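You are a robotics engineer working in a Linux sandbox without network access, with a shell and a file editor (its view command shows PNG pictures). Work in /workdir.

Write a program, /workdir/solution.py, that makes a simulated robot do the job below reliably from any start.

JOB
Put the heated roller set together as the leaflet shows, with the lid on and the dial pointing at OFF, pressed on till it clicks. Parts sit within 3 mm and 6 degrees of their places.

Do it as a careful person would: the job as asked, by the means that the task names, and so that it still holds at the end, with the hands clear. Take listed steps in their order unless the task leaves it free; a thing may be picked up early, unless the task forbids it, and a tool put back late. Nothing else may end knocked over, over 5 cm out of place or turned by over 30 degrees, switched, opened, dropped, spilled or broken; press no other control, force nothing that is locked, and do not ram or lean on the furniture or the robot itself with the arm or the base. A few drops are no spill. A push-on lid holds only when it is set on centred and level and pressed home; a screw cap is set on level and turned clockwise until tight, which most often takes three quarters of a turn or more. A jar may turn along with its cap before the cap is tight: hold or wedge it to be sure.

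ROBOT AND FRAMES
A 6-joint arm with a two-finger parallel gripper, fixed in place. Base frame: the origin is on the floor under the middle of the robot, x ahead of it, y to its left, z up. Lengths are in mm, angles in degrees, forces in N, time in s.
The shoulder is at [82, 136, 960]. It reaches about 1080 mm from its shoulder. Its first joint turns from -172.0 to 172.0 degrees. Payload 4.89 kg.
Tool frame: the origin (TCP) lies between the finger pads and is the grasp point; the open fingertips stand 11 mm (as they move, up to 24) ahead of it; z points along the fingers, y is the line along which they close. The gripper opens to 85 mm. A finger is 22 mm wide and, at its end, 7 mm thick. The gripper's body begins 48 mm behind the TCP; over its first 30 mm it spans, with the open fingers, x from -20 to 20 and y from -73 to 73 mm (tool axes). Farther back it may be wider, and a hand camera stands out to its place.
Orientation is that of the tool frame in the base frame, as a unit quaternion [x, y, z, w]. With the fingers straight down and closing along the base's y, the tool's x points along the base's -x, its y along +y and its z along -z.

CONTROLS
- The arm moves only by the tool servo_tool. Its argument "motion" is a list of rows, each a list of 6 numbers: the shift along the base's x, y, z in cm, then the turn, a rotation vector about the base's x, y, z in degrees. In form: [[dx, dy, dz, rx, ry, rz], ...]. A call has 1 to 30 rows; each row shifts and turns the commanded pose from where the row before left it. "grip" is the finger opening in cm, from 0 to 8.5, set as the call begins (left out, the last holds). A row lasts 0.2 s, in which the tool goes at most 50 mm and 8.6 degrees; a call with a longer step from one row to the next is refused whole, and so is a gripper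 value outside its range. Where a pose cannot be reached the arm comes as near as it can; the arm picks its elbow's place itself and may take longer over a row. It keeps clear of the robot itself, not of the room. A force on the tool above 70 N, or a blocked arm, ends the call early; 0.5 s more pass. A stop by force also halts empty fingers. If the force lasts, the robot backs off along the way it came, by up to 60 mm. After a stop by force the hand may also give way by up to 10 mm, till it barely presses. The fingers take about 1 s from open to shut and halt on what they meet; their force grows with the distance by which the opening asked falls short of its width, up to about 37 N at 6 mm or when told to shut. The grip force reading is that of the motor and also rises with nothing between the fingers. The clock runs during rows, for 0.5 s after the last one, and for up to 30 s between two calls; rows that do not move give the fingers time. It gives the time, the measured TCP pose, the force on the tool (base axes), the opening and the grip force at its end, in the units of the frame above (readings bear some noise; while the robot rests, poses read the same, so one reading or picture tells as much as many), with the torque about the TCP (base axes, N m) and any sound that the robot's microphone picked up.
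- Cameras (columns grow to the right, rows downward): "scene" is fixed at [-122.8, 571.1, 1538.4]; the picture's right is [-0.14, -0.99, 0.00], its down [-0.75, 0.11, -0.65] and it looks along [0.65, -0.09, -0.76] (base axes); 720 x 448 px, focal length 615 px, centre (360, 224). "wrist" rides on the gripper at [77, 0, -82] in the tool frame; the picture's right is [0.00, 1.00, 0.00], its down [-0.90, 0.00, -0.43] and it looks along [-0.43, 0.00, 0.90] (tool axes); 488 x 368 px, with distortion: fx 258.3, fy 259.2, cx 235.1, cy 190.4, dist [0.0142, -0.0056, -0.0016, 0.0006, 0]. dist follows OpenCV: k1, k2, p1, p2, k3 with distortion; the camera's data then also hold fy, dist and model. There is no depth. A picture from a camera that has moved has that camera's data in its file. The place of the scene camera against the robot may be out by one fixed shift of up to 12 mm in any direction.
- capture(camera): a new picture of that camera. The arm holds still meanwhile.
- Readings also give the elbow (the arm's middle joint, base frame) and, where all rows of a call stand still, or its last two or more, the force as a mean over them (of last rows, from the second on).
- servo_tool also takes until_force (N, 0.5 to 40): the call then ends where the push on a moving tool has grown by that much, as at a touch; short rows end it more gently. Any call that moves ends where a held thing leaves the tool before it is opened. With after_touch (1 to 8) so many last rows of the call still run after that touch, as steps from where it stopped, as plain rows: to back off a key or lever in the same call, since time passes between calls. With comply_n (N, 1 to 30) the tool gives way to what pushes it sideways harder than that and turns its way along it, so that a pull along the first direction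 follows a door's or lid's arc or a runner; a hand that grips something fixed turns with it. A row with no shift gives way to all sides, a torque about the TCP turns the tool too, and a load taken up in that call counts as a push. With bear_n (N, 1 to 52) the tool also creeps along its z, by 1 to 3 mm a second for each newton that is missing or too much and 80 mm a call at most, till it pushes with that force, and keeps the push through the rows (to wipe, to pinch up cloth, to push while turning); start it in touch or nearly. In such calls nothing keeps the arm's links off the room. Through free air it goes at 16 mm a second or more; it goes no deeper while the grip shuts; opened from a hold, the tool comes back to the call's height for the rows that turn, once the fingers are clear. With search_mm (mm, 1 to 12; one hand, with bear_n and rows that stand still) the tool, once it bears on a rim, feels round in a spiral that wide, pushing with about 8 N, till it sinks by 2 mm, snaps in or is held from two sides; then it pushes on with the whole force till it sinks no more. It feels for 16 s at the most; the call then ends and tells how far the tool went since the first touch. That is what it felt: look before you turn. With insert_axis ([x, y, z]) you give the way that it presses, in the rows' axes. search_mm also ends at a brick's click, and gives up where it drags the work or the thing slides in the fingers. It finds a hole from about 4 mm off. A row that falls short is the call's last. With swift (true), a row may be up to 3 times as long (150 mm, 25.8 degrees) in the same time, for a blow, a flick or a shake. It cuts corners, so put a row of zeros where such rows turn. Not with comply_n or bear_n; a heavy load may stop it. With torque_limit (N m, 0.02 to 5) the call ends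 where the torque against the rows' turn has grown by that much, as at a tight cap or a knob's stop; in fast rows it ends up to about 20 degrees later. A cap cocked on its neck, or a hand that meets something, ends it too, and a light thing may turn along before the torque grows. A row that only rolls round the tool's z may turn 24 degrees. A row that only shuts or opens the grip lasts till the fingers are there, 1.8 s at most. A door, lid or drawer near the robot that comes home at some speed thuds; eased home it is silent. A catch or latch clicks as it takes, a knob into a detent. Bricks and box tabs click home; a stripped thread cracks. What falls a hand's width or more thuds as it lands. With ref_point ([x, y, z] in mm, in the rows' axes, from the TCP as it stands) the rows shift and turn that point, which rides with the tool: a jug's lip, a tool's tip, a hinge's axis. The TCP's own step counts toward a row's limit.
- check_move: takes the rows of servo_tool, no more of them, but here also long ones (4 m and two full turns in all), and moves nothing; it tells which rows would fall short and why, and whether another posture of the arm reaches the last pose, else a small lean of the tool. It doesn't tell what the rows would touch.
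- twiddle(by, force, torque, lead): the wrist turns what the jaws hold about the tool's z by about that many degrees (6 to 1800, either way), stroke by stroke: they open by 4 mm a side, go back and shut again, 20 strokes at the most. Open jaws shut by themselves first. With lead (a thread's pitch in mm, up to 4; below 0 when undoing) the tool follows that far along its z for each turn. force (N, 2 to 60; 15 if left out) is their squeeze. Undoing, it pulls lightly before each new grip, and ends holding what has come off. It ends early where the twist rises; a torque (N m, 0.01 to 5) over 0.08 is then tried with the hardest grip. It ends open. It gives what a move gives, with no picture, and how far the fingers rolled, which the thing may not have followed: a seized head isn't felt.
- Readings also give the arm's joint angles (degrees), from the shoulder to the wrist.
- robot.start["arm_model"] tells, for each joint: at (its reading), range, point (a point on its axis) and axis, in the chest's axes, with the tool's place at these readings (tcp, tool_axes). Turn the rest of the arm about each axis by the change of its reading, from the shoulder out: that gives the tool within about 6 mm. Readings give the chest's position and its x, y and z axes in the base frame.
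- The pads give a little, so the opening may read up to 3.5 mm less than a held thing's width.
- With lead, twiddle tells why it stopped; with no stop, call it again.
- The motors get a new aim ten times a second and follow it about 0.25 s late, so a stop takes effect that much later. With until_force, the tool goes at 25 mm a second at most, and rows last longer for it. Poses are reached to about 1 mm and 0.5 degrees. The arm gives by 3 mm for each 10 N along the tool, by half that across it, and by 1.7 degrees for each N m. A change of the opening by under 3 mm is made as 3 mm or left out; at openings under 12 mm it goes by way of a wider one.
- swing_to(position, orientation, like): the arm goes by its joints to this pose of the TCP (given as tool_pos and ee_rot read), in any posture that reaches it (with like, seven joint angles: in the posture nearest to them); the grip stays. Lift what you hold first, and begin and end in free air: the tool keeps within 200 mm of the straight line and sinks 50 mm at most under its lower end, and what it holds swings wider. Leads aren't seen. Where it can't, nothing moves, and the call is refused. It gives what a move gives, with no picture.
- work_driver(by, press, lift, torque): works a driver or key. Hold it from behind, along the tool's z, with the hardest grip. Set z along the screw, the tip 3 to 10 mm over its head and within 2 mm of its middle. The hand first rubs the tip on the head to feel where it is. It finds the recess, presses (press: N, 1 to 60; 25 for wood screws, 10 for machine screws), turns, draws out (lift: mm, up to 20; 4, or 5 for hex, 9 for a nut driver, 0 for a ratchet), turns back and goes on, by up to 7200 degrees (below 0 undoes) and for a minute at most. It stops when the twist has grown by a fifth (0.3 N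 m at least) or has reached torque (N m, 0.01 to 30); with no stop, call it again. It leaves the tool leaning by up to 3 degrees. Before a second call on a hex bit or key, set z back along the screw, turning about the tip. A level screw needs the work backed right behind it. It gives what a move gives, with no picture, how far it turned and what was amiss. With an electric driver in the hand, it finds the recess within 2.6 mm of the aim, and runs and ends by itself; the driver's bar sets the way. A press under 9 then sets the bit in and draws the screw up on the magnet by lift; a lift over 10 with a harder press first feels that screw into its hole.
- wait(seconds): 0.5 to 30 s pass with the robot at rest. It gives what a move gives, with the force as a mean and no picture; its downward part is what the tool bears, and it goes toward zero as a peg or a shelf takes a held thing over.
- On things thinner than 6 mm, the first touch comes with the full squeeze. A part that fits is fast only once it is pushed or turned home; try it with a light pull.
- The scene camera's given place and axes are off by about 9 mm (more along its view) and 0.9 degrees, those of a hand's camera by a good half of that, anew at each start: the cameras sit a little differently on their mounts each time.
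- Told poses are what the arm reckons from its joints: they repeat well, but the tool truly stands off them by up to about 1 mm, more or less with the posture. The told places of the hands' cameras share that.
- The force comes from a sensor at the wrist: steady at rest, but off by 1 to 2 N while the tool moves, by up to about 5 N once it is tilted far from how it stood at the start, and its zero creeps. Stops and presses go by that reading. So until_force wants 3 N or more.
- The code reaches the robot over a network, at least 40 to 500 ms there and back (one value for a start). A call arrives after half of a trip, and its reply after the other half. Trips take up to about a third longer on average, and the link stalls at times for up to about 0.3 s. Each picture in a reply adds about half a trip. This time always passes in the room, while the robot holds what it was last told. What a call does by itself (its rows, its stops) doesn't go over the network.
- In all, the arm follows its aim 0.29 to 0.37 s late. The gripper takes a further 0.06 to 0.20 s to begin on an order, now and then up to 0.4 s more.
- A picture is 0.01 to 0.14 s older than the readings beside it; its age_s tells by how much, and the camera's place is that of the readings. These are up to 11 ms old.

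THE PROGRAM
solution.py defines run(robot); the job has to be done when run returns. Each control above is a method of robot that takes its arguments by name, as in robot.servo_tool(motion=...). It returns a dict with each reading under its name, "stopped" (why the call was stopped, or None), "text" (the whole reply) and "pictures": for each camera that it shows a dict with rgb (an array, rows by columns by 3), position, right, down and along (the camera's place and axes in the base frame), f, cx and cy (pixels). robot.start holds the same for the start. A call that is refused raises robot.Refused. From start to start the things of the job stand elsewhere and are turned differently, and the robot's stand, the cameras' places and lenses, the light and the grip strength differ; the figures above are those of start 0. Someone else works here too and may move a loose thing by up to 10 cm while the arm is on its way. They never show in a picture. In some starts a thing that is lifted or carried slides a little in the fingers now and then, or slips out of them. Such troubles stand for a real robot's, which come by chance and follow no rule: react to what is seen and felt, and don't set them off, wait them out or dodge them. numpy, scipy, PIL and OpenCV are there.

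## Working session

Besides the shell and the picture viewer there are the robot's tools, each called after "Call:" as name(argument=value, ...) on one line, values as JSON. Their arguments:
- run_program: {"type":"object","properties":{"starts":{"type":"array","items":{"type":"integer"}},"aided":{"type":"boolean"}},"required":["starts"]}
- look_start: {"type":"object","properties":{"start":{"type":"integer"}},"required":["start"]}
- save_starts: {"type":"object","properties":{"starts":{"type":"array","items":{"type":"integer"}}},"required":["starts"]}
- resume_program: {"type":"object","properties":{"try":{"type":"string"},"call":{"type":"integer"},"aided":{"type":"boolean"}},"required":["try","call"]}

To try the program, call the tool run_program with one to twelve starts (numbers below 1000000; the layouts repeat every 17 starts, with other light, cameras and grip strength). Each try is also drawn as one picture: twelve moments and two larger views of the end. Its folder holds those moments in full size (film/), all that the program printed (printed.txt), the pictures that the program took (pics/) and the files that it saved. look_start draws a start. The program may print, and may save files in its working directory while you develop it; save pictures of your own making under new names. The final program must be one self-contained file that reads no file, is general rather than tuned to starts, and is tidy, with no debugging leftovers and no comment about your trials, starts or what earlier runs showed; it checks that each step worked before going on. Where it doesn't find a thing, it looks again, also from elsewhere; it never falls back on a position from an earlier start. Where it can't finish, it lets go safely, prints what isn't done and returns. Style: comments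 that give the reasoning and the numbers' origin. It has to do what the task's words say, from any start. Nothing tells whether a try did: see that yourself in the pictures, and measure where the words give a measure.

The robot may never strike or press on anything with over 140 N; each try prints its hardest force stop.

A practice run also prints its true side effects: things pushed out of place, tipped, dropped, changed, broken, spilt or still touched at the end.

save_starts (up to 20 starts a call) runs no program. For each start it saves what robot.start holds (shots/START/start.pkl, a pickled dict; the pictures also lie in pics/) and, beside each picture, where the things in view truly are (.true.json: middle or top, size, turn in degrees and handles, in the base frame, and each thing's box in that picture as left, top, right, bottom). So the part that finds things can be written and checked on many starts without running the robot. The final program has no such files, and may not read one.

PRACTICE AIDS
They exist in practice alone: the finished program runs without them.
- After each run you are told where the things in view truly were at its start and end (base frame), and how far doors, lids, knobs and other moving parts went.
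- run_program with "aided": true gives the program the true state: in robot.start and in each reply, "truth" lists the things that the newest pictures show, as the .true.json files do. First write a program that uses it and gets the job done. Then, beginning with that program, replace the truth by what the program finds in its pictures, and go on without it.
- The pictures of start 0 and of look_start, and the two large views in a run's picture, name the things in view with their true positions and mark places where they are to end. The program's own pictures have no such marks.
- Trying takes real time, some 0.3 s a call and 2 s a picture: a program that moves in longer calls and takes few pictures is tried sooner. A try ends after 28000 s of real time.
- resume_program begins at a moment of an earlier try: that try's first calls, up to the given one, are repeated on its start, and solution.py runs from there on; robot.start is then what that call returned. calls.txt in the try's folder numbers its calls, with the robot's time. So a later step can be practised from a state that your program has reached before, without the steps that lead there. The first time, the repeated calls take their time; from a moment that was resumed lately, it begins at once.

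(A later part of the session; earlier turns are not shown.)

```bash
cd /workdir && cat src/a_head.py src/b_geom.py src/c_parts.py src/d_view.py
```

```text
"""Puts the heated roller set together: guard, back rollers, their clamps, front
rollers, their clamps, dial (at OFF, pressed till it snaps), lid.

The scene camera only says roughly where the set lies.  All measuring is done with
the wrist camera, by fitting the parts' known outlines to its pictures; the camera's
mount is calibrated on the base's printed marks first.  Every part is measured before
it is taken, again in the fingers before it is fitted, and once more in its seat.

Lengths are in mm, angles in degrees, forces in N.  Poses are 4 x 4 matrices.
"""
import itertools

import cv2
import numpy as np
from scipy import ndimage
from scipy.optimize import least_squares
from scipy.spatial.transform import Rotation


# ---------------------------------------------------------------- geometry

UP = np.array([0.0, 0.0, 1.0])
inv = np.linalg.inv
norm = np.linalg.norm


def shift(x, y=0.0, z=0.0):
    T = np.eye(4)
    T[:3, 3] = (x, y, z) if np.isscalar(x) else x
    return T


def turn(rotvec):
    """A rotation by a vector in degrees; a plain number turns about z."""
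    T = np.eye(4)
    vector = rotvec * UP if np.isscalar(rotvec) else rotvec
    T[:3, :3] = cv2.Rodrigues(np.radians(np.asarray(vector, float)))[0]
    return T


def rotvec(T):
    return Rotation.from_matrix(T[..., :3, :3]).as_rotvec(degrees=True)


def motion(six):
    return shift(six[:3]) @ turn(six[3:6])


def apply(T, points):
    return np.asarray(points, float) @ T[:3, :3].T + T[:3, 3]


def wrap(angle):
    return (angle + 180.0) % 360.0 - 180.0


def heading(vector):
    return float(np.degrees(np.arctan2(vector[1], vector[0])))


def direction(angle):
    a = np.radians(angle)
    return np.stack([np.cos(a), np.sin(a), np.zeros_like(a)], -1)


def unit(v):
    return v / (norm(v, axis=-1, keepdims=True) + 1e-9)


def tilt(T):
    """Angle between a part's axis and the vertical."""
    return float(np.degrees(np.arccos(np.clip(T[2, 2], -1, 1))))


def hand(yaw, lean=0.0):
    """Fingers down with the camera on the side of `yaw`.  A lean tips the fingers about
    their closing line towards that side, so the camera comes over them."""
    return turn(yaw) @ turn([0, -lean, 0]) @ np.diag([1.0, -1.0, -1.0, 1.0])


class Failed(Exception):
    """A step that cannot be finished."""


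class Slipped(Exception):
    """The part has left the fingers."""

# ---------------------------------------------------------------- the parts
# Sizes are those of the set itself, measured in close pictures and between the fingers.
# A part's frame stands in the middle of its foot, turned as the base is when it is fitted:
# x to the right, y to the back.

def arc(radius, z, x=0.0, y=0.0, gap=0.0):
    """Points anticlockwise round a circle that is open by twice `gap` towards -y."""
    return np.array([x, y, z]) + radius * direction(np.linspace(gap - 90, 270 - gap, 41))


def block(x, y, half_x, half_y, low, high, rounding=0.0):
    """A solid as middle, half sizes of its core, radius about z, and rounding of all edges."""
    core = np.array([half_x, half_y, (high - low) / 2]) - rounding
    return (x, y, (low + high) / 2, *core, 0.0, rounding)


def drum(radius, low, high, x=0.0, y=0.0, rounding=0.0):
    return (x, y, (low + high) / 2, 0, 0, (high - low) / 2 - rounding, radius - rounding, rounding)


def corners(x, y, half_x, half_y, low, high, rounding=0.0):
    """Points on a box that is rounded on all its edges."""
    signs = np.array(list(itertools.product((-1, 1), repeat=3)))
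    ball = unit(np.array(list(itertools.product((0, 0.5, 1), repeat=3))[1:]))
    half = np.array([half_x, half_y, (high - low) / 2]) - rounding
    points = signs[:, None] * (half + rounding * ball) + (x, y, (low + high) / 2)
    return np.unique(points.reshape(-1, 3), axis=0)


class Outline:
    """A line to be found in pictures, with the look `shade` on its left (None: any look).
    With `hull`, the points span a convex body and the line is its silhouette; a `joined`
    one does not show in front of the rest of its part."""

    def __init__(self, points, shade, hull=False, joined=False, weight=1.0, step=2.0):
        self.points, self.shade = np.array(points, float), shade
        self.hull, self.joined, self.weight, self.step = hull, joined, weight, step

    def trace(self, eye):
        """Evenly spaced points and tangents, as seen from `eye`."""
        points = self.points
        if self.hull:
            sight = unit(points.mean(0) - eye)
            right = unit(np.cross(sight, np.eye(3)[abs(sight).argmin()]))
            seen = (points - eye) @ np.column_stack([right, np.cross(right, sight), sight])
            flat = (1000 * seen[:, :2] / seen[:, 2:]).astype(np.float32)
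            order = cv2.convexHull(flat, returnPoints=False).ravel()
            points = points[[*order, order[0]]]
        steps = np.diff(points, axis=0)
        ends = np.cumsum(norm(steps, axis=1))
        count = max(round(ends[-1] / self.step), 1)
        along = (np.arange(count) + 0.5) * ends[-1] / count
        i = np.searchsorted(ends, along)
        tangents = unit(steps[i])
        return points[i + 1] - tangents * (ends[i] - along)[:, None], tangents


class Kind:
    """Shape, look and ways to hold a part.  A hold is (spins, width, point): the directions
    in which the camera may lie, the width between the pads, and where their middle goes.
    `period` is the turn after which the part looks the same, `entry` how high over its seat
    it first meets the others, `least` how much of its outline a picture must show to be it."""

    def __init__(self, name, solids, outlines=(), holds=(), colour=None, bore=0.0,
                 period=360.0, entry=0.0, least=0.6):
        self.name, self.outlines, self.holds = name, list(outlines), holds
        self.colour, self.bore = colour, bore
        self.period, self.entry, self.least = period, entry, least
        self.solids = np.array(solids, float)
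        half = self.solids[:, 3:6] + self.solids[:, 7:] + self.solids[:, 6:7] * (1, 1, 0)
        low, high = (self.solids[:, :3] - half).min(0), (self.solids[:, :3] + half).max(0)
        self.middle, self.half = (low + high) / 2, (high - low) / 2
        self.radius, self.height = self.half[0], high[2]
        self.box = self.middle + self.half * list(itertools.product(np.linspace(-1, 1, 5), repeat=3))

    def distance(self, points):
        """Distance of points from the surface; negative inside."""
        d = abs(points[..., None, :] - self.solids[:, :3]) - self.solids[:, 3:6]
        side = (np.hypot(*np.maximum(d[..., :2], 0).T).T + np.minimum(d[..., :2].max(-1), 0)
                - self.solids[:, 6])
        outside = np.hypot(np.maximum(side, 0), np.maximum(d[..., 2], 0))
        result = (outside + np.minimum(np.maximum(side, d[..., 2]), 0) - self.solids[:, 7]).min(-1)
        if self.bore:
            x, y = abs(points[..., 0]), points[..., 1]
            middle = (self.radius + self.bore) / 2
            end = middle * direction(GAP - 90)
            off = np.where(y * end[0] < x * end[1], np.hypot(x - end[0], y - end[1]), abs(np.hypot(x, y) - middle))
            result = np.maximum(result, off - (self.radius - middle))
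        return result


GAP = 47.0  # half the opening of a clamp
ANY_SPIN = np.arange(0.0, 360.0, 10.0)


def roller(size, colour, radius, disc):
    body = np.vstack([arc(radius, 4), arc(radius, 53.7), arc(radius - 1.5, 56)])
    flange = np.vstack([arc(radius + 3, 0), arc(radius + 3, 3), arc(radius + 2.3, 4)])
    return Kind(size + " roller", [drum(radius, 0, 56, rounding=2), drum(radius + 3, 0, 4)],
                [Outline(arc(disc, 56), "light", weight=2, step=1.5),
                 Outline(body, colour, hull=True, joined=True),
                 Outline(flange, colour, hull=True, joined=True)],
                [(ANY_SPIN, 2 * radius, (0, 0, 45))], colour, period=10, entry=42, least=0.7)


def clamp(size, colour, radius):
    bore, drop = radius - 2.6, 36 * UP
    outer, inner = arc(radius, 36, gap=GAP), arc(bore, 36, gap=GAP)
    outlines = [Outline(line, None) for line in (outer, inner, outer - drop, inner - drop)]
    outlines += [Outline([*outer, *(outer - drop)], None, hull=True),
                 Outline(arc(radius + 0.15, 14.1, gap=GAP + 6), colour),
                 Outline(arc(radius + 0.15, 21.7, gap=GAP + 6)[::-1], colour)]
    for x, y, _ in (outer + inner)[[0, -1]] / 2:   # the wall's ends are half round
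        outlines.append(Outline([*arc(1.3, 0, x, y), *arc(1.3, 36, x, y)], None, hull=True, step=1.5))
    # The pads have to bear on the wall: at least 15 degrees from the edges of the gap.
    spins = np.add.outer([90, 270], np.arange(-35, 36, 7)).ravel()
    return Kind(size + " clamp", [drum(radius, 0, 36)], outlines,
                [(spins, 2 * radius, (0, 0, 28))], colour, bore, entry=52, least=0.55)


ROLLERS = [roller("large", "pink", 17.0, 7.0), roller("medium", "blue", 14.0, 5.7),
           roller("small", "yellow", 11.5, 4.8)]
CLAMPS = [clamp("large", "pink", 19.9), clamp("medium", "blue", 16.9), clamp("small", "yellow", 14.45)]

DECK = 38.0  # height of the base's top
# Posts, in the order in which they get their rollers: x, y, radius, size of roller.
POSTS = [(0, 46.3, 7.0, 1), (-54, 46.3, 9.5, 0), (54, 46.3, 9.5, 0),
         (-44, -6.7, 5.0, 2), (44, -6.7, 5.0, 2)]
SHAFT = (21.5, -60.5)
MIDDLE = 19.8  # y of the guard's and the lid's middle
LAMP = np.array([-69.8, -60.5, DECK])

BASE = Kind(
    "base",
    [block(0, 0, 95, 85, 3, DECK, 6), drum(3, 0, DECK + 9, *SHAFT)]
    + [drum(r, 0, DECK + 48, x, y) for x, y, r, _ in POSTS],
    [Outline(arc(4.9, DECK, *LAMP[:2]), "dark", weight=2, step=1.5),
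     Outline([(-6.6, -60.5, DECK), (-0.9, -63.9, DECK), (-0.9, -57.1, DECK), (-6.6, -60.5, DECK)],
             "dark", weight=2, step=1.5),
     Outline(arc(3.6, DECK, -25.3, -60.5), "dark", weight=2, step=1.5),   # the O of OFF
     Outline(arc(3.6, DECK, 54.7, -60.5), "dark", weight=2, step=1.5),    # the O of HOT
     Outline(corners(0, 0, 95, 85, 3, DECK, 6), None, hull=True, weight=0.5, step=8)])

GUARD = Kind(
    "guard", [block(0, 0, 83, 53, 0, 6), block(0, -26.5, 3, 15, 0, 28, 2)],
    [Outline(corners(0, 0, 83, 53, 0, 6), "slate", hull=True, step=5)]
    + [Outline(arc(r + 0.5, 6, x, y - MIDDLE), None, step=3) for x, y, r, _ in POSTS],
    [((90, 270), 6, (0, -26.5, 20.5)), ((0, 180), 30, (0, -26.5, 20.5))], entry=48)

DIAL = Kind(
    "dial", [drum(13, 0, 17, rounding=1.5)],
    [Outline([(-11.5, 0, 17), (4.7, -3.2, 17), (4.7, 3.2, 17), (-11.5, 0, 17)], "light", step=1.2),
     Outline([*arc(12.95, 0), *arc(12.95, 15.3), *arc(11.5, 17)], "purple", hull=True)],
    [(ANY_SPIN, 26, (0, 0, 15))], "purple", entry=7, least=0.65)

# The lid is clear, so its inner edges show too.
LID = Kind(
    "lid", [block(0, 0, 87.5, 57.5, 0, 70.5, 4), block(0, 0, 30, 7, 70, 90, 4.5)],
    [Outline(corners(0, 0, 30, 7, 70, 90, 4.5), "purple", hull=True, step=1.5),
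     Outline(corners(0, 0, 87.5, 57.5, -4, 70.5, 4).clip((-99, -99, 0)), None, hull=True, step=6)]
    + [Outline(np.array([(1, 1, 1), (-1, 1, 1), (-1, -1, 1), (1, -1, 1), (1, 1, 1)]) * (84.4, 54.4, z),
               None, step=6) for z in (1, 64.5)],
    [((0, 180), 14, (0, 0, 87)), ((90, 270), 60, (0, 0, 87))], "purple",
    period=180, entry=62, least=0.5)

# The leaflet's steps: each part with its seat in the base's frame.  Rollers stand on the 6 mm
# guard, clamps on the rollers' 4 mm flanges; the dial stays 2 mm high till it is pressed.
STEPS = [(GUARD, shift(0, MIDDLE, DECK))]
STEPS += [(kinds[size], shift(x, y, DECK + z)) for row in (POSTS[:3], POSTS[3:])
          for kinds, z in ((ROLLERS, 6), (CLAMPS, 10)) for x, y, _, size in row]
STEPS += [(DIAL, shift(*SHAFT, DECK + 2)), (LID, shift(0, MIDDLE, DECK))]


class Thing:
    """A part, or anything else in the way, with its pose."""

    def __init__(self, kind, pose):
        self.kind, self.pose = kind, pose

    @property
    def place(self):
        return self.pose[:3, 3]

    def distance(self, points):
        return self.kind.distance(apply(inv(self.pose), points))


# ---------------------------------------------------------------- the hand

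def fingertip(width):
    """How far the fingertips stand ahead of the TCP: they swing on 57 mm links, from
    11 mm when open to 24 mm when shut."""
    return 24.0 - 57.0 + np.sqrt(57.0 ** 2 - (width / 2 - 6.0) ** 2)


def hand_balls(width):
    """The hand as balls (x, y, z, radius) in the tool frame.  Sizes are the given ones;
    those of the links and the camera are read off pictures and rounded up."""
    tip, half = fingertip(width), width / 2
    balls = []
    for side in (-1, 1):
        balls += [(x, side * (half + 3.5), tip - 3.5 - z, 3.5)
                  for x in (-7.5, 0, 7.5) for z in (0, 7.5, 15, 22.5, 30)]
        balls += [(x, side * (half + 8), tip - z, 5) for x in (-3, 3) for z in (11, 19, 27)]
        balls += [(x, side * (half + 10), tip - 42, 9) for x in (-8, 8)]
        balls += [(x, side * (0.7 * half + 25), tip - 55, 11) for x in (-8, 8)]
    balls += [(0, y, -66, 22) for y in (-52, -26, 0, 26, 52)]
    balls += [(0, 0, z, 44) for z in (-110, -150, -195)]
    balls += [(45, 0, -110, 20), (83, 0, -95, 28)]
    return np.array(balls, float)


def fingers(width):
    """What of the hand can hide things from its camera, in the tool frame."""
    tip, half = fingertip(width), width / 2
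    return Kind("fingers", [solid for side in (-1, 1) for solid in (
        block(0, side * (half + 4), 11, 3.7, tip - 39, tip + 0.5),
        block(0, side * (half + 8), 7, 7.5, tip - 40, tip - 6),
        block(0, side * (half + 41), 16, 40, -75, tip - 35))] + [block(0, 0, 22, 50, -90, -48)])


# Edges of the fully open pads that the hand's camera sees, in the tool frame.
PAD_EDGES = np.array([[(-10.45, 42.5, -24), (-10.45, 42.5, -1)], [(-5, 42.6, 11), (6, 42.6, 11)],
                      [(8.45, 43.5, 11), (8.45, 48.5, 11)], [(11, 49.3, -24), (11, 49.3, -1)],
                      [(11, 44.05, -24), (11, 44.05, -1)], [(11, 44.5, -26.2), (11, 48, -26.2)]])
PADS = Kind("pads", [drum(1, 0, 1)],
            [Outline(edge * (1, side, 1), None, step=1) for edge in PAD_EDGES for side in (-1, 1)])

# ---------------------------------------------------------------- pictures

# Hue range and least saturation of the parts' colours; daylight shifts hues by 15 degrees.
COLOURS = {"pink": (300, 348, 0.36), "blue": (198, 225, 0.52),
           "yellow": (42, 75, 0.48), "purple": (240, 285, 0.36)}


class View:
    """One picture with its camera.  For the hand's camera, `tool` and `width` say where the
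    fingers were."""

    def __init__(self, picture, tool=None, width=None):
        self.picture = picture
        self.rgb = picture["rgb"].astype(np.float32)
        self.hsv = cv2.cvtColor(self.rgb / 255, cv2.COLOR_RGB2HSV)
        self.told = shift(picture["position"])
        axes = np.column_stack([picture[k] for k in ("right", "down", "along")])
        self.told[:3, :3] = Rotation.from_matrix(axes).as_matrix()
        self.camera = self.told
        self.focal = np.array([picture["f"], picture.get("fy", picture["f"])])
        self.centre = np.array([picture["cx"], picture["cy"]])
        self.lens = np.array(picture.get("dist", np.zeros(5)), float)
        self.tool, self.width = tool, width
        self.hand = [Thing(fingers(width), tool)] if width is not None else []
        self.cache = {}

    def correct(self, mount, fix):
        """Applies a calibration: the camera's told pose on the tool, and its true pose in the
        frame of the told one.  The camera's pose is told more finely than the tool's."""
        self.camera, self.tool = self.told @ fix, self.told @ inv(mount)
        for thing in self.hand:
            thing.pose = self.tool
        return self

    @property
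    def eye(self):
        return self.camera[:3, 3]

    def bend(self, x, y):
        k1, k2, p1, p2, k3 = self.lens
        r2 = np.minimum(x * x + y * y, 2.5)
        gain = 1 + r2 * (k1 + r2 * (k2 + r2 * k3))
        return np.stack([x * gain + 2 * p1 * x * y + p2 * (r2 + 2 * x * x),
                         y * gain + p1 * (r2 + 2 * y * y) + 2 * p2 * x * y], -1)

    def project(self, points, camera=None):
        camera = self.camera if camera is None else camera
        q = (np.asarray(points, float) - camera[:3, 3]) @ camera[:3, :3]
        depth = np.maximum(q[..., 2], 1.0)
        return self.bend(q[..., 0] / depth, q[..., 1] / depth) * self.focal + self.centre

    def ray(self, pixels):
        xy = seen = (np.asarray(pixels, float) - self.centre) / self.focal
        for _ in range(3):
            xy = xy + seen - self.bend(xy[..., 0], xy[..., 1])
        return unit(np.concatenate([xy, np.ones_like(xy[..., :1])], -1) @ self.camera[:3, :3].T)

    def on_level(self, pixels, z):
        ray = self.ray(pixels)
        return self.eye + ray * (z - self.eye[2]) / np.minimum(ray[..., 2:], -0.02)

    def scale(self, point):
        """Pixels per mm at a point."""
        return self.focal[0] / max((point - self.eye) @ self.camera[:3, 2], 1.0)

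    def inside(self, pixels, margin=2):
        size = np.array(self.rgb.shape[1::-1])
        return ((pixels >= margin) & (pixels <= size - 1 - margin)).all(-1)

    def sample(self, image, pixels):
        maps = pixels.reshape(-1, pixels.shape[-2], 2).astype(np.float32)
        values = cv2.remap(image, maps, None, cv2.INTER_LINEAR, borderMode=cv2.BORDER_REPLICATE)
        return values.reshape(pixels.shape[:-1] + image.shape[2:])

    def clear(self):
        """Where the hand is not in the way."""
        mask = np.ones(self.rgb.shape[:2], np.uint8)
        for thing in self.hand:
            for x, y, z, a, b, c, *_ in thing.kind.solids:
                pixels = self.project(apply(thing.pose, corners(x, y, a + 1, b + 1, z - c, z + c + 1)))
                cv2.fillConvexPoly(mask, cv2.convexHull(pixels.clip(-3000, 3000).astype(np.int32)), 0)
        return mask > 0

    def colour(self, name):
        return has_colour(self.hsv, name)

    def shade(self, name):
        """A picture that is high where a surface has the named look."""
        red, green, blue = np.moveaxis(self.rgb, -1, 0)
        peak = self.rgb.max(-1) + 15
        if name in ("light", "dark", "slate"):
            light = np.log(self.rgb.min(-1) + 15)
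            return {"light": light, "dark": -light, "slate": (blue - red) / peak - light / 2}[name]
        return 2 * {"pink": red - green, "blue": blue - red, "purple": blue - green,
                    "yellow": np.minimum(red, green) - blue}[name] / peak

    def slopes(self, name):
        """Gradients of a shade; for None, of the three colours relative to the brightness."""
        if name not in self.cache:
            image = cv2.GaussianBlur(self.shade(name) if name else self.rgb, (0, 0), 0.6)
            level = 1 if name else cv2.blur(self.rgb.mean(-1), (7, 7))[..., None] + 20
            self.cache[name] = [cv2.Sobel(image, -1, *order, scale=1 / 8) / level
                                for order in ((1, 0), (0, 1))]
        return self.cache[name]

    def across(self, name, pixels, normals):
        dx, dy = (self.sample(slope, pixels) for slope in self.slopes(name))
        if name:
            return -(dx * normals[..., 0] + dy * normals[..., 1])
        return norm(dx * normals[..., :1] + dy * normals[..., 1:], axis=-1)


def has_colour(hsv, name):
    low, high, saturation = COLOURS[name]
    return (hsv[..., 0] > low) & (hsv[..., 0] < high) & (hsv[..., 1] > saturation) & (hsv[..., 2] > 0.1)


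def blobs(mask, least=4):
    """Connected patches of a mask, each as its pixels (column, row)."""
    labels, _ = ndimage.label(mask)
    for number, box in enumerate(ndimage.find_objects(labels), 1):
        rows, columns = np.nonzero(labels[box] == number)
        if len(rows) >= least:
            yield np.column_stack([columns + box[1].start, rows + box[0].start])


def rough_centre(view, table):
    """Middle of the densest group of roller-sized coloured spots within the arm's reach."""
    spots = []
    for name in COLOURS:
        for pixels in blobs(view.colour(name)):
            point = view.on_level(pixels.mean(0), table + 30)
            area = len(pixels) / view.scale(point) ** 2
            # A dial shows about 550 square mm, a large roller about 2300.
            if 350 < area < 3200 and 300 < norm(point[:2]) < 1250:
                spots.append(point)
    if len(spots) < 3:
        return None
    spots = np.array(spots)
    near = norm(spots - spots[:, None], axis=-1) < 420
    group = spots[near[near.sum(1).argmax()]]
    return (group.min(0) + group.max(0)) / 2
```

```bash
cd /workdir && cat src/e_arm.py src/f_fit.py src/g_calibrate.py
```

```text
# ---------------------------------------------------------------- arm

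STILL = [[0.0] * 6] * 2


class Arm:
    """Moves the tool, and keeps count of the commanded pose that the rows start from."""

    ROLL_LIMIT = 170.0   # the last joint ends at 175
    ELBOW_SPARE = 7.0    # this much short of full stretch leaves the elbow bent by 15 degrees

    def __init__(self, robot):
        self.robot = robot
        model = robot.start["arm_model"]
        point = np.array(model["point"]) + robot.start["chest position"]
        across = np.array(model["axis"][1])
        flat = lambda v: norm(v - across * (v @ across))
        self.root = point[0]
        self.offset = (point[6] - point[0]) @ across
        self.stretch = flat(point[3] - point[1]) + flat(point[4] - point[3])
        self.wrist = abs((point[6] - point[5]) @ model["axis"][5])
        self.hand = (np.array(model["tcp"]) - model["point"][5]) @ model["axis"][6]
        self.reading = robot.start
        self.load = None   # width of the part in the fingers
        self.goal = self.pose
        self.heard = []

    @property
    def pose(self):
        T = shift(self.reading["tool_pos"])
        T[:3, :3] = Rotation.from_quat(self.reading["ee_rot"]).as_matrix()
        return T

    @property
    def width(self):
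        return self.reading["gripper_width"]

    @property
    def force(self):
        return np.array(self.reading["ft_force"], float)

    def posture(self, T):
        """For tool poses: stretch to spare, last joint's angle, and balls round the wrist."""
        z = T[..., :3, 2]
        centre = T[..., :3, 3] - self.hand * z
        d = centre - self.root
        r = np.maximum(np.hypot(d[..., 0], d[..., 1]), self.offset + 1)
        first = np.degrees(np.arctan2(d[..., 1], d[..., 0]) - np.arcsin(self.offset / r))
        out, across = direction(first), direction(first + 90)
        back = unit(np.cross(across, z))
        joint = centre + self.wrist * back
        spare = self.stretch - np.hypot(((joint - self.root) * out).sum(-1),
                                        joint[..., 2] - self.root[2])
        y = T[..., :3, 1]
        zero = np.cross(z, back)
        roll = np.degrees(np.arctan2((np.cross(zero, y) * z).sum(-1), (zero * y).sum(-1)))
        forearm = joint - self.offset * across
        return spare, roll, np.stack([centre, joint, forearm, forearm - 120 * out], -2)

    def reaches(self, T):
        spare, roll, _ = self.posture(T)
        return (spare > self.ELBOW_SPARE) & (abs(roll) < self.ROLL_LIMIT)

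    def inward(self, point):
        """Heading from a point to the arm's first axis."""
        return heading(self.root - point[:3])

    def within_reach(self, T):
        """The pose, drawn towards the robot as far as the arm's length asks."""
        for _ in range(100):
            if self.posture(T)[0] > self.ELBOW_SPARE:
                break
            T = shift(4 * direction(self.inward(T[:3, 3]))) @ T
        return T

    def call(self, rows, **options):
        self.reading = self.robot.servo_tool(motion=rows, **options)
        self.heard += [line for line in self.reading["text"].splitlines()
                       if line.startswith("heard")]
        stopped = self.reading["stopped"]
        if stopped:
            # Lets the arm come to rest, and emptied fingers close.
            self.call(STILL)
        if self.load and self.width < self.load - 4:
            self.load, self.goal = None, self.pose
            raise Slipped
        return stopped

    def follow(self, path, speed=200.0, until_force=None):
        """Goes through finely spaced poses; False if something stopped it on the way.
        A last row of zeros lets the arm, which is 0.35 s late, come to rest."""
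        path = np.array([self.goal, *path])
        steps = np.maximum(norm(np.diff(path[:, :3, 3], axis=0), axis=1) / (0.2 * speed),
                           norm(rotvec(path[1:] @ inv(path[:-1])), axis=1) / 7.5)
        clock = np.concatenate([[0], np.cumsum(steps + 1e-9)])
        # Two rows each to gather and to lose speed keep a held part from being jerked.
        ramp = 0 if until_force else 2
        count = int(np.ceil(clock[-1])) + ramp
        pace = np.minimum(np.arange(1, count + 1), np.arange(count, 0, -1)).clip(0, ramp + 1)
        poses = [self.goal]
        for s in np.interp(np.cumsum(pace) / pace.sum() * clock[-1], clock, range(len(path))):
            i = min(int(s), len(path) - 2)
            poses.append(between(path[i], path[i + 1], s - i))
        poses.append(poses[-1])
        options = {"until_force": until_force} if until_force else {}
        for i in range(0, len(poses) - 1, 30):
            part = poses[i:i + 31]
            rows = [[*((b[:3, 3] - a[:3, 3]) / 10).tolist(), *rotvec(b @ inv(a)).tolist()]
                    for a, b in zip(part, part[1:])]
            stopped = self.call(rows, **options)
            if stopped:
                self.resume(part, stopped)
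                return False
        self.goal = poses[-1]
        return True

    def resume(self, poses, reason):
        """Works out where the commanded pose lies after a stop."""
        self.goal = self.pose
        if "row's line" in reason:
            a, b = poses[0], poses[-1]
            way = b[:3, 3] - a[:3, 3]
            self.goal = between(a, b, (self.goal[:3, 3] - a[:3, 3]) @ way / (way @ way + 1e-9))

    def settle(self):
        """In free air: lets the count of the commanded pose creep towards the reading.  The
        joints move in steps worth about 1 mm, so one reading is trusted by a fifth only."""
        off = norm(self.pose[:3, 3] - self.goal[:3, 3])
        self.goal = between(self.goal, self.pose, 0.2 if off < 2.5 else 1.0)

    def line(self, goal, speed=200.0, until_force=None):
        return self.follow([goal], speed, until_force)

    def rise(self, height, speed=100.0, until_force=None):
        return self.line(shift(0, 0, height) @ self.goal, speed, until_force)

    def travel(self, goal, height, room):
        """Up to `height`, across, and down to the goal.  `room(poses)` gives the free space
        round the hand; where that or the reach runs out, the way bends towards the robot."""
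        a, b = (shift(0, 0, max(0.0, height - T[2, 3])) @ T for T in (self.goal, goal))
        path = self.swing(a, b)
        need = min(12.0, room(np.array([a, b])).min() - 1)
        pulls = np.array([direction(self.inward(T[:3, 3])) for T in path])
        bend = np.zeros(len(path))
        for _ in range(40):
            bent = path.copy()
            bent[:, :3, 3] += bend[:, None] * pulls
            bad = (self.posture(bent)[0] < self.ELBOW_SPARE - 1) | (room(bent) < need)
            if not bad.any():
                break
            bend[bad] += 8
            index = np.arange(len(bend))
            bend = (bend - 6.0 * abs(index - index[:, None])).max(1)
        else:
            raise Failed("no clear way for the hand")
        for leg in (bent[:1], bent[1:], [goal]):
            far = max(norm(T[:3, 3] - self.goal[:3, 3]) + norm(rotvec(T @ inv(self.goal)))
                      for T in leg)
            if far > 0.3 and not self.follow(leg):
                raise Failed("the arm was stopped on its way: " + self.reading["stopped"])
        self.settle()

    def swing(self, a, b):
        """Poses from a to b, turned about the vertical the way that the last joint allows."""
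        q = Rotation.from_matrix((b @ inv(a))[:3, :3]).as_quat()
        twist = wrap(2 * np.degrees(np.arctan2(q[2], q[3])))
        for angle in (twist, twist - np.copysign(360, twist)):
            count = 2 + int(max(norm(b[:3, 3] - a[:3, 3]) / 15, abs(angle) / 4, 4))
            unturned = turn(-angle) @ b
            path = np.array([turn(s * angle) @ between(a, unturned, s)
                             for s in np.linspace(0, 1, count)])
            path[:, :3, 3] = np.linspace(a[:3, 3], b[:3, 3], count)
            roll = self.posture(path)[1]
            if abs(np.diff(roll)).max() < 90 and abs(roll[1:-1]).max() < self.ROLL_LIMIT + 4:
                return path
        middle = (a[:3, 3] + b[:3, 3]) / 2
        via = shift(middle) @ hand(self.inward(middle))
        if np.allclose(via[:3, :3], a[:3, :3], atol=0.1) or np.allclose(via[:3, :3], b[:3, :3], atol=0.1):
            raise Failed("the wrist cannot turn that way")
        return np.concatenate([self.swing(a, via), self.swing(via, b)[1:]])

    def grip(self, width):
        self.load = None
        self.call(STILL, grip=width / 10)


def between(a, b, share):
    T = turn(share * rotvec(b @ inv(a))) @ a
    T[:3, 3] = a[:3, 3] + share * (b[:3, 3] - a[:3, 3])
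    return T

# ---------------------------------------------------------------- fitting outlines to pictures

def hidden(points, rays, thing, length):
    """Whether rays from the points pass through a thing within the given length."""
    middle, size = apply(thing.pose, thing.kind.middle), norm(thing.kind.half)
    nearest = ((middle - points) * rays).sum(1)
    check = norm(points + nearest[:, None] * rays - middle, axis=1) < size
    result = np.zeros(len(points), bool)
    if check.any():
        # March by the distance to the surface, but at least half a clamp's wall.
        run = np.maximum(nearest[check] - size, 0.6)
        start, way = apply(inv(thing.pose), points[check]), rays[check] @ thing.pose[:3, :3]
        hit = np.zeros(len(run), bool)
        for _ in range(28):
            gap = thing.kind.distance(start + run[:, None] * way)
            hit |= (gap < -0.3) & (run < length)
            run += np.maximum(gap, 1.2)
            if (hit | (run > nearest[check] + size)).all():
                break
        result[check] = hit
    return result


class Edges:
    """The points on the outlines of some things that one picture should show."""

    def __init__(self, view, things, others=(), only=slice(None)):
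        self.view = view
        rows = []
        for thing in things:
            eye = apply(inv(thing.pose), view.eye)
            for outline in thing.kind.outlines[only]:
                local, tangents = outline.trace(eye)
                points = apply(thing.pose, local)
                # A hull also spans a clamp's gap, where there is nothing to see.
                keep = thing.kind.distance(local) < (0.7 if outline.hull and thing.kind.bore else np.inf)
                if outline.joined:
                    keep &= ~hidden(points, unit(points - view.eye), thing, 200)
                rows += [(p, t, outline) for p, t in zip(points[keep], tangents[keep] @ thing.pose[:3, :3].T)]
        points, tangents = (np.array([row[i] for row in rows]).reshape(-1, 3) for i in (0, 1))
        pixels = view.project(points)
        along = view.project(points + 0.2 * tangents) - pixels
        keep = view.inside(pixels, 3) & (norm(along, axis=1) > 0.05 * view.scale(things[0].place))
        for thing in (t for t in (*things, *others, *view.hand) if t.kind is not LID):
            keep[keep] = ~hidden(points[keep], unit(view.eye - points[keep]), thing,
                                 norm(view.eye - things[0].place))
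        self.share = keep.sum() / max(len(keep), 1)
        self.points = points[keep]
        self.normals = unit(along[keep])[:, ::-1] * (-1, 1)
        self.outlines = [row[2] for row, kept in zip(rows, keep) if kept]
        self.shades = np.array([outline.shade or "" for outline in self.outlines])
        self.weights = np.array([outline.weight for outline in self.outlines])

    def evidence(self, pixels):
        """For trial positions (..., point, 2): contrast across the line, and how much it
        looks like the wanted edge (0 to 1).  Wood grain stays under 2 % per pixel."""
        contrast = self.view.across(None, pixels, self.normals)
        match = contrast ** 2 / (contrast ** 2 + 0.05 ** 2)
        for shade in set(self.shades) - {""}:
            pick = self.shades == shade
            slope = self.view.across(shade, pixels[..., pick, :], self.normals[pick])
            match[..., pick] *= np.clip(slope / 0.04, 0, 1)
        return contrast, match

    def seek(self, points, span):
        """Distance in pixels along each normal to the nearest good edge, and its merit."""
        offsets = np.arange(-span - 1, span + 1.1, 0.5)
        contrast, match = self.evidence(self.view.project(points) + offsets[:, None, None] * self.normals)
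        middle = contrast[2:-2]
        peak = (middle >= contrast[1:-3]) & (middle >= contrast[3:-1])
        merit = match[2:-2] * peak
        i = (merit / (1 + (offsets[2:-2, None] / span) ** 2 * 2)).argmax(0)
        n = np.arange(len(points))
        before, top, after = contrast[i, n], contrast[i + 2, n], contrast[i + 4, n]
        fine = (after - before) / (2 * np.maximum(2 * top - before - after, 1e-4))
        return offsets[i + 2] + fine.clip(-0.6, 0.6), merit[i, n]


def sweep(edges, moves):
    """Score (0 to 1) of each of many trial motions."""
    total, count = np.zeros(len(moves)), 1e-9
    for e in edges:
        if len(e.points):
            trial = np.einsum("mij,nj->mni", moves[:, :3, :3], e.points) + moves[:, None, :3, 3]
            total += e.evidence(e.view.project(trial))[1] @ e.weights
            count += e.weights.sum()
    return total / count


def grid(frame, *ranges):
    """Motions in a frame, for all combinations of the values given for its six freedoms."""
    six = np.array(list(itertools.product(*map(np.atleast_1d, ranges))), float)
    moves = np.tile(np.eye(4), (len(six), 1, 1))
    moves[:, :3, :3] = Rotation.from_rotvec(six[:, 3:], degrees=True).as_matrix()
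    moves[:, :3, 3] = six[:, :3]
    return frame @ moves @ inv(frame)


def span(half, step):
    return np.arange(-np.ceil(half / step), np.ceil(half / step) + 1) * step


def settle(edges, frame, leeway, spans=(2.5, 1.5, 1.5)):
    """The motion that lays the outlines on the pictures' edges, by robust least squares.
    `leeway` is the expected size of its six parts in `frame`.  Also gives the share of the
    outlines that was found within a pixel, and the uncertainty of the six parts."""
    edges = [e for e in edges if len(e.points)]
    six, leeway = np.zeros(6), np.array(leeway, float) + 1e-6
    if not edges:
        return np.eye(4), 0.0, leeway
    moved = lambda x, e: apply(frame @ motion(x) @ inv(frame), e.points)
    weights = np.concatenate([e.weights for e in edges])
    slopes = np.concatenate([np.column_stack([
        ((e.view.project(moved(0.1 * step, e)) - e.view.project(e.points)) * e.normals).sum(1) / 0.1
        for step in np.eye(6)]) for e in edges])
    for reach in spans:
        offsets, merits = np.concatenate([e.seek(moved(six, e), reach) for e in edges], axis=1)
        offsets, errors = offsets + slopes @ six, offsets
        for _ in range(6):
            # An edge is good to about 0.4 pixels; neighbours err alike, so four count as one.
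            trust = weights * merits / (1 + (errors / (0.4 * reach)) ** 2) / (4 * 0.4 ** 2)
            normal = (slopes.T * trust) @ slopes + np.diag(leeway ** -2)
            six = np.linalg.solve(normal, slopes.T @ (trust * offsets))
            errors = offsets - slopes @ six
    found = np.average((abs(errors) < 1) * np.minimum(2 * merits, 1), weights=weights)
    return frame @ motion(six) @ inv(frame), found, np.sqrt(np.diag(inv(normal)))
# ---------------------------------------------------------------- calibrating the hand's camera

def roller_tops(views, table):
    """The white discs on the rollers: their rough places, and (view, number, pixel) for each
    time that one was seen."""
    places, sightings = [], []
    for view, kind in itertools.product(views, ROLLERS):
        body = view.colour(kind.colour)
        for pixels in blobs(ndimage.binary_fill_holes(body) & ~body, 8):
            foot = view.on_level(pixels.mean(0), table + kind.height) - kind.height * UP
            thing = Thing(kind, shift(foot))
            move, found, _ = settle([Edges(view, [thing], only=slice(1))], thing.pose, (3, 3, 0, 0, 0, 0))
            thing.pose = move @ thing.pose
            top = thing.place + kind.height * UP
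            if found < 0.7 or settle([Edges(view, [thing])], shift(top), (0, 0, 0, 3, 3, 0))[1] < 0.6:
                continue
            # Told places err by up to 20 mm; rollers stand 60 mm and more apart.
            same = [i for i, place in enumerate(places) if norm(place - top) < 40]
            if not same:
                places.append(top)
            sightings.append((view, same[0] if same else len(places) - 1, view.project(top)))
    return places, sightings


def calibrate(views, table):
    """The camera's told mount, its correction, and the table's height; None if the views do
    not settle them.  Only with the right correction do the rays to a roller's top meet, which
    fixes all but the camera's distance along the tool; the open pads in the picture fix that."""
    mounts = np.array([inv(view.tool) @ view.told for view in views])
    mount = shift(mounts[:, :3, 3].mean(0))
    mount[:3, :3] = Rotation.from_matrix(mounts[:, :3, :3]).mean().as_matrix()
    places, sightings = roller_tops(views, table)
    if len(sightings) - len(places) < 6:
        return None
    # In the mean of all pictures the room is washed out and only the hand is sharp.
    still = View({**views[0].picture, "rgb": np.mean([view.rgb for view in views], 0)})
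    marks = apply(still.told @ inv(mount), [PAD_EDGES[i, 0] * (1, side, 1) for i in (2, 5) for side in (-1, 1)])

    def errors(x, pads):
        fix = motion(x[:6])
        tops = np.column_stack([x[7:].reshape(-1, 2), np.full(len(places), x[6] + ROLLERS[0].height)])
        seen = [view.project(tops[i], view.told @ fix) - pixel for view, i, pixel in sightings]
        seen += [] if pads is None else [*(still.project(marks, still.told @ fix) - pads)]
        # Pixels are good to 0.3; the mount is out by some 5 mm (8 along its view) and 0.5 degrees.
        return np.concatenate([np.ravel(seen) / 0.3, x[:6] / (5, 5, 8, 0.5, 0.5, 0.5), [(x[6] - table) / 30]])

    x = np.concatenate([np.zeros(6), [table], np.ravel([place[:2] for place in places])])
    x = least_squares(errors, x, loss="soft_l1", args=(None,)).x
    pads = Thing(PADS, still.correct(mount, motion(x[:6])).tool)
    moves = grid(pads.pose, span(6, 0.7), span(3.5, 0.7), span(24, 1.2), 0, 0, 0)
    pads.pose = moves[sweep([Edges(still, [pads])], moves).argmax()] @ pads.pose
    move, found, _ = settle([Edges(still, [pads])], pads.pose, (2, 2, 2, 0.2, 0.2, 0.2))
    result = least_squares(errors, x, loss="soft_l1",
                           args=(still.project(apply(move @ pads.pose @ inv(still.tool), marks)),))
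    if found < 0.7 or np.median(abs(result.fun)) > 1.5:
        return None
    return mount, motion(result.x[:6]), result.x[6]
```

```bash
cd /workdir && cat src/h_find.py src/i_plan.py
```

```text
# ---------------------------------------------------------------- finding the parts

def from_above(view, image, centre, half, cell):
    """A picture laid out on the level of `centre`: values, where they are valid, and places."""
    ticks = span(half, cell)
    points = centre + np.stack(np.broadcast_arrays(ticks, ticks[:, None], 0.0), -1)
    pixels = view.project(points)
    steep = unit(view.eye - points)[..., 2] > 0.5
    valid = view.inside(pixels) & (view.sample(view.clear().astype(np.float32), pixels) > 0.99) & steep
    return view.sample(image, pixels), valid, points


def peaks(score, size, least):
    rows, columns = np.nonzero((score == ndimage.maximum_filter(score, size)) & (score > least))
    return sorted(zip(rows, columns), key=lambda at: -score[at])


def guess_clamps(kind, views, centre, half):
    """A clamp's top is a thin bright ring that all views put in the same place."""
    cell = 1.25
    r = np.hypot(*np.meshgrid(span(26, cell), span(26, cell))).astype(np.float32)
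    ring = lambda at: np.exp(-(r - at) ** 2) / np.exp(-(r - at) ** 2).sum()
    kernel = ring(kind.radius - 1.1) - (ring(kind.radius - 5) + ring(kind.radius + 2.8)) / 2
    total, count = 0, 0.5
    for view in views:
        image, valid, points = from_above(view, np.log(view.rgb[..., 2] + 15), centre + kind.height * UP, half, cell)
        ridge = cv2.morphologyEx(image, cv2.MORPH_TOPHAT, cv2.getStructuringElement(cv2.MORPH_ELLIPSE, (7, 7)))
        whole = cv2.erode(valid.astype(np.uint8), np.ones((19, 19)))
        total = total + cv2.filter2D(np.tanh(ridge / 0.25) * valid, -1, kernel) * whole
        count = count + whole
    return [shift(points[at] - kind.height * UP) for at in peaks(total / count, 21, 0.14)[:5]]


def guess_guard(views, centre, half):
    """The guard is a slate rectangle with a lighter border; either way round, so far."""
    cell = 4.0
    total, count = 0, 0.2
    for view in views:
        image, valid, points = from_above(view, view.shade("slate"), centre + 6 * UP, half, cell)
        if valid.any():
            total, count = total + np.tanh(2 * (image - np.median(image[valid]))) * valid, count + valid
    if np.isscalar(total):
        return []
    offsets = np.stack(np.broadcast_arrays(span(116, cell), span(116, cell)[:, None], 3.0), -1)
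    yaws, scores = np.arange(0, 180, 5), []
    for yaw in yaws:
        gap = (abs(apply(turn(-yaw), offsets)) - GUARD.half)[..., :2].max(-1)
        inside, border = (gap < -2) & (gap > -25), (gap > 3) & (gap < 14)
        scores.append(cv2.filter2D(total / count, -1, inside / inside.sum() - border / border.sum()))
    return [shift(points[at] - 6 * UP) @ turn(yaws[np.argmax(scores, 0)[at]] + flip)
            for at in peaks(np.max(scores, 0), 31, 0.25)[:3] for flip in (0, 180)]


def guess_base(views, table):
    """The base is told by its dark red lamp, and its turn by the marks in line with that."""
    for view in views:
        red = (abs(wrap(view.hsv[..., 0])) < 22) & (view.hsv[..., 1] > 0.3)
        for pixels in blobs(red, 10):
            lamp = view.on_level(pixels.mean(0), table + DECK)
            if 35 < len(pixels) / view.scale(lamp) ** 2 < 130:
                line = lamp + direction(np.arange(0.0, 360.0))[:, None] * np.r_[42:69:1.5, 115:134:1.5][:, None]
                spots = [view.project(line + side * np.cross(UP, unit(line - lamp))) for side in (0, -7, 7)]
                on, left, right = (view.sample(view.shade("dark"), spot) for spot in spots)
                ink = np.tanh((on - np.maximum(left, right)) / 0.15) * view.inside(spots[0])
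                if ink.mean(1).max() > 0.3:
                    yield shift(lamp) @ turn(float(ink.mean(1).argmax())) @ shift(-LAMP)


def guess_coloured(kind, views, table):
    """Rollers, the dial and the lid's handle are patches of colour of a known size."""
    body = kind.outlines[0 if kind is LID else 1].points
    size = np.sort(np.ptp(body, axis=0))
    for view in views:
        for pixels in blobs(ndimage.binary_fill_holes(view.colour(kind.colour)), 30):
            place = view.on_level(pixels.mean(0), table + body[:, 2].mean())
            if 0.5 * size[0] * size[1] < len(pixels) / view.scale(place) ** 2 < 2.5 * size[1] * size[2]:
                points = view.on_level(pixels, place[2])[:, :2]
                longest = np.linalg.eigh(np.cov(points.T))[1][:, 1]
                yield shift(place[0], place[1], table) @ turn(heading(longest))


def guesses(kind, views, centre, half):
    if kind.bore:
        return guess_clamps(kind, views, centre, half)
    if kind is GUARD:
        return guess_guard(views, centre, half)
    return guess_base(views, centre[2]) if kind is BASE else guess_coloured(kind, views, centre[2])


def measure(thing, views, others, reach=0.0, yaws=(0.0,), leeway=(2, 2, 0, 0, 0, 3), riders=()):
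    """Moves a standing thing, with those that ride on it, to where the pictures show it,
    searching `reach` mm around it at each of the given turns.  Returns how much of its outline
    was found there (0 to 1), or None if too little of it is in view to tell."""
    middle = apply(thing.pose, thing.kind.middle)
    views = [view for view in views if view.inside(view.project(middle), -20)]
    views = sorted(views, key=lambda view: -view.scale(middle))[:4]
    if not views:
        return None
    group = lambda move: [Thing(member.kind, move @ member.pose) for member in (thing, *riders)]
    trace = lambda move: [Edges(view, group(move), others) for view in views]
    step = 1.3 / views[0].scale(middle)
    trials = []
    for yaw in yaws:
        turned = thing.pose @ turn(yaw) @ inv(thing.pose)
        moves = grid(thing.pose, span(reach, step), span(reach, step), 0, 0, 0, 0)
        scores = sweep(trace(turned), moves)
        trials.append((scores.max(), moves[scores.argmax()] @ turned))
    move = max(trials, key=lambda trial: trial[0])[1]
    for _ in range(2):
        edges = trace(move)
        fine, found, _ = settle(edges, move @ thing.pose, leeway)
        move = fine @ move
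    if max(e.share for e in edges) < (0.2 if thing.kind.bore or riders else 0.3):
        return None
    for member in (thing, *riders):
        member.pose = move @ member.pose
    return found


def examine(thing, views, others, reach):
    """Measures a loose part afresh, with every turn that it may have."""
    kind = thing.kind
    if kind.bore:
        measure(thing, views, others, reach, (0, 120, 240))
        measure(thing, views, others, 0, np.arange(0, 360, 12))
        return measure(thing, views, others, 1.5, span(12, 4))
    if kind is DIAL:
        measure(thing, views, others, reach)
        return measure(thing, views, others, 0, np.arange(0, 360, 10))
    return measure(thing, views, others, reach, {LID: span(12, 4), GUARD: span(4, 2), BASE: span(4, 2)}.get(kind, (0,)))


def find(kind, views, centre, half, others):
    """Sightings (found, thing) of a standing kind within `half` of `centre`, best first."""
    results, tried = [], []
    for pose in guesses(kind, views, centre, half):
        thing = Thing(kind, pose)
        near = lambda other: norm(other[:3, 3] - thing.place) < 8 and (other[:3, 0] @ pose[:3, 0] > 0 or kind is not GUARD)
        taken = any(other.distance(apply(pose, kind.middle)) < 6 or norm(other.place - thing.place) < 25 for other in others)
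        if taken or any(map(near, tried)) or abs(thing.place - centre).max() > half:
            continue
        tried.append(pose)
        found = examine(thing, views, others, 2 if kind.bore else 12) or 0
        if found > kind.least:
            results.append((found, thing))
            others = [*others, thing] if found > 0.85 else others
    return sorted(results, key=lambda result: -result[0])


def find_leaflet(views, centre):
    """The leaflet leans behind the set and is the one tall thing near it.  Its print is matched
    between views; the steep plane that holds most of those points is the board."""
    sift, matcher, features, cloud = cv2.SIFT_create(), cv2.BFMatcher(), [], []
    for view in views:
        grey = cv2.normalize(view.rgb.mean(-1), None, 0, 255, cv2.NORM_MINMAX, cv2.CV_8U)
        spots, looks = sift.detectAndCompute(grey, view.clear().astype(np.uint8))
        if len(spots) > 1:
            features.append((view, view.ray([spot.pt for spot in spots]), looks))
    for (a, rays_a, looks_a), (b, rays_b, looks_b) in itertools.combinations(features, 2):
        for first, second in matcher.knnMatch(looks_a, looks_b, k=2):
            rays = np.column_stack([rays_a[first.queryIdx], -rays_b[first.trainIdx]])
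            if first.distance < 0.8 * second.distance and norm(rays.sum(1)) > 0.12:
                runs, miss, *_ = np.linalg.lstsq(rays, b.eye - a.eye, rcond=None)
                point = a.eye + runs[0] * rays[:, 0]
                if miss.sum() < 2 ** 2 and 10 < point[2] - centre[2] < 350 and norm(point - centre) < 700:
                    cloud.append(point)
    if len(cloud) < 15:
        return None
    cloud = np.array(cloud)
    a, b, c = cloud[np.random.default_rng(0).integers(len(cloud), size=(3, 3000))]
    normals = unit(np.cross(b - a, c - a))
    on = abs(((cloud - a[:, None]) * normals[:, None]).sum(-1)) < 4
    steep = (0.15 < abs(normals[:, 2])) & (abs(normals[:, 2]) < 0.75)
    board = cloud[on[(on.sum(1) * steep).argmax()]]
    board = board[norm(board - np.median(board, 0), axis=1) < 330]
    if len(board) < 15 or np.ptp(board[:, 2]) < 70:
        return None
    normal = np.linalg.svd(board - board.mean(0))[2][2]
    normal *= np.sign(normal[2])
    along = unit(np.cross(UP, normal))
    pose = shift(board.mean(0))
    pose[:3, :3] = np.column_stack([along, np.cross(normal, along), normal])
    pose = pose @ shift(0, (centre[2] - pose[2, 3]) / pose[2, 1], 0)
    # It is an A3 sheet, 420 by 297, whose print stops 15 mm short of the edges.  The obstacle
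    # covers every place that the sheet can have, given the print that was seen.
    left, right = np.percentile(apply(inv(pose), board)[:, 0], (2, 98))
    half = max(405 - (right - left) / 2, 215)
    return Thing(Kind("leaflet", [block((left + right) / 2, 152, half, 152, -8, 1)]), pose)
# ---------------------------------------------------------------- choosing a grasp

LEANS = np.arange(-60, 61, 10)
# By how much the fingers are wider than a part to come round it, and to let go of it between
# its neighbours; the opening changes by no less than 3 mm.
OPEN, RELEASE = 20.0, 6.0


def grasp_pose(point, width, spin, lean):
    """The tool's pose in a part's frame.  The pads' middle is 11 mm from their tip and from
    their sides; a leaning pad reaches lower with its corner and is set higher by as much."""
    higher = 11 * (abs(direction(lean)).sum() - 1)
    return shift(point + higher * UP) @ hand(spin, lean) @ shift(0, 0, 11 - fingertip(width))


def gaps(arm, poses, balls, things, table):
    """For each tool pose, the free space between hand or wrist and the table, then each thing."""
    points = np.einsum("mij,nj->mni", poses[:, :3, :3], balls[:, :3]) + poses[:, None, :3, 3]
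    points = np.concatenate([points, arm.posture(poses)[2]], 1)
    radii = np.concatenate([balls[:, 3], np.full(4, 65.0)])
    return np.stack([(distance - radii).min(-1) for distance in
                     (points[..., 2] - table, *(thing.distance(points) for thing in things))], -1)


def effort(arm, poses, width, things, table, lift):
    """How bad each tool pose is: infinite where it or the way up from it is out of reach, or
    where the hand touches something; else growing as room and reach get tight."""
    cost = np.full(len(poses), np.inf)
    ok = arm.reaches(poses) & arm.reaches(shift(0, 0, lift) @ poses)
    if ok.any():
        spare, roll, _ = arm.posture(poses[ok])
        room = gaps(arm, poses[ok], hand_balls(width), things, table)
        tight = (np.maximum(10 - room, 0) ** 2).sum(-1) / 10
        cost[ok] = np.where(room.min(-1) > 0.5, tight + abs(roll) / 90 + np.maximum(30 - spare, 0) / 10, np.inf)
    return cost


class Plan:
    """The best grasp that serves both to take a part and to set it down at `target`.
    A part that looks the same when turned is set down with whatever turn suits the hand."""

    def __init__(self, arm, part, target, others, table):
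        kind, self.cost = part.kind, np.inf
        # On the table a part may leave at a slant; off or onto a post it goes straight.
        lift = lambda pose: kind.entry + 12 if pose[2, 3] > table + DECK else 10
        near = lambda pose: [Thing(kind, pose)] + [
            other for other in others if other.distance(pose[:3, 3]) < 350]
        for rank, (spins, width, point) in enumerate(kind.holds):
            grasps = np.array([grasp_pose(point, width, spin, lean) for lean in LEANS for spin in spins])
            take, put = (effort(arm, pose @ grasps, width + wider, near(pose), table, lift(pose)).reshape(len(LEANS), -1)
                         for pose, wider in ((part.pose, OPEN), (target, RELEASE)))
            turns = np.subtract.outer(spins, spins).T
            # Upright fingers and the first hold, on flat faces, keep a part best.
            cost = take[:, :, None] + put[:, None, :] + abs(LEANS)[:, None, None] / 5 + 15 * rank
            cost = np.where(turns % kind.period == 0, cost, np.inf)
            if cost.min() < self.cost:
                lean, i, j = np.unravel_index(cost.argmin(), cost.shape)
                self.cost, self.width, self.turn = cost.min(), width, turn(float(turns[i, j]))
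                self.grasp = grasps[lean * len(spins) + i]


def detour(arm, part, target, others, table, spots):
    """Where no one grasp serves both ends: the pose, on one of some free spots of the table,
    at which the part is best set down and taken anew.  None if there is none."""
    best = np.inf, None
    for spot, yaw in itertools.product(spots, np.arange(0, 360, 30)):
        stop = Thing(part.kind, shift(*spot[:2], table) @ turn(yaw))
        if all(other.distance(apply(stop.pose, part.kind.box)).min() > 10 for other in others):
            cost = Plan(arm, part, stop.pose, others, table).cost
            if cost < best[0]:
                cost += Plan(arm, stop, target, others, table).cost
                best = min(best, (cost, stop.pose), key=lambda option: option[0])
    return best[1]
```

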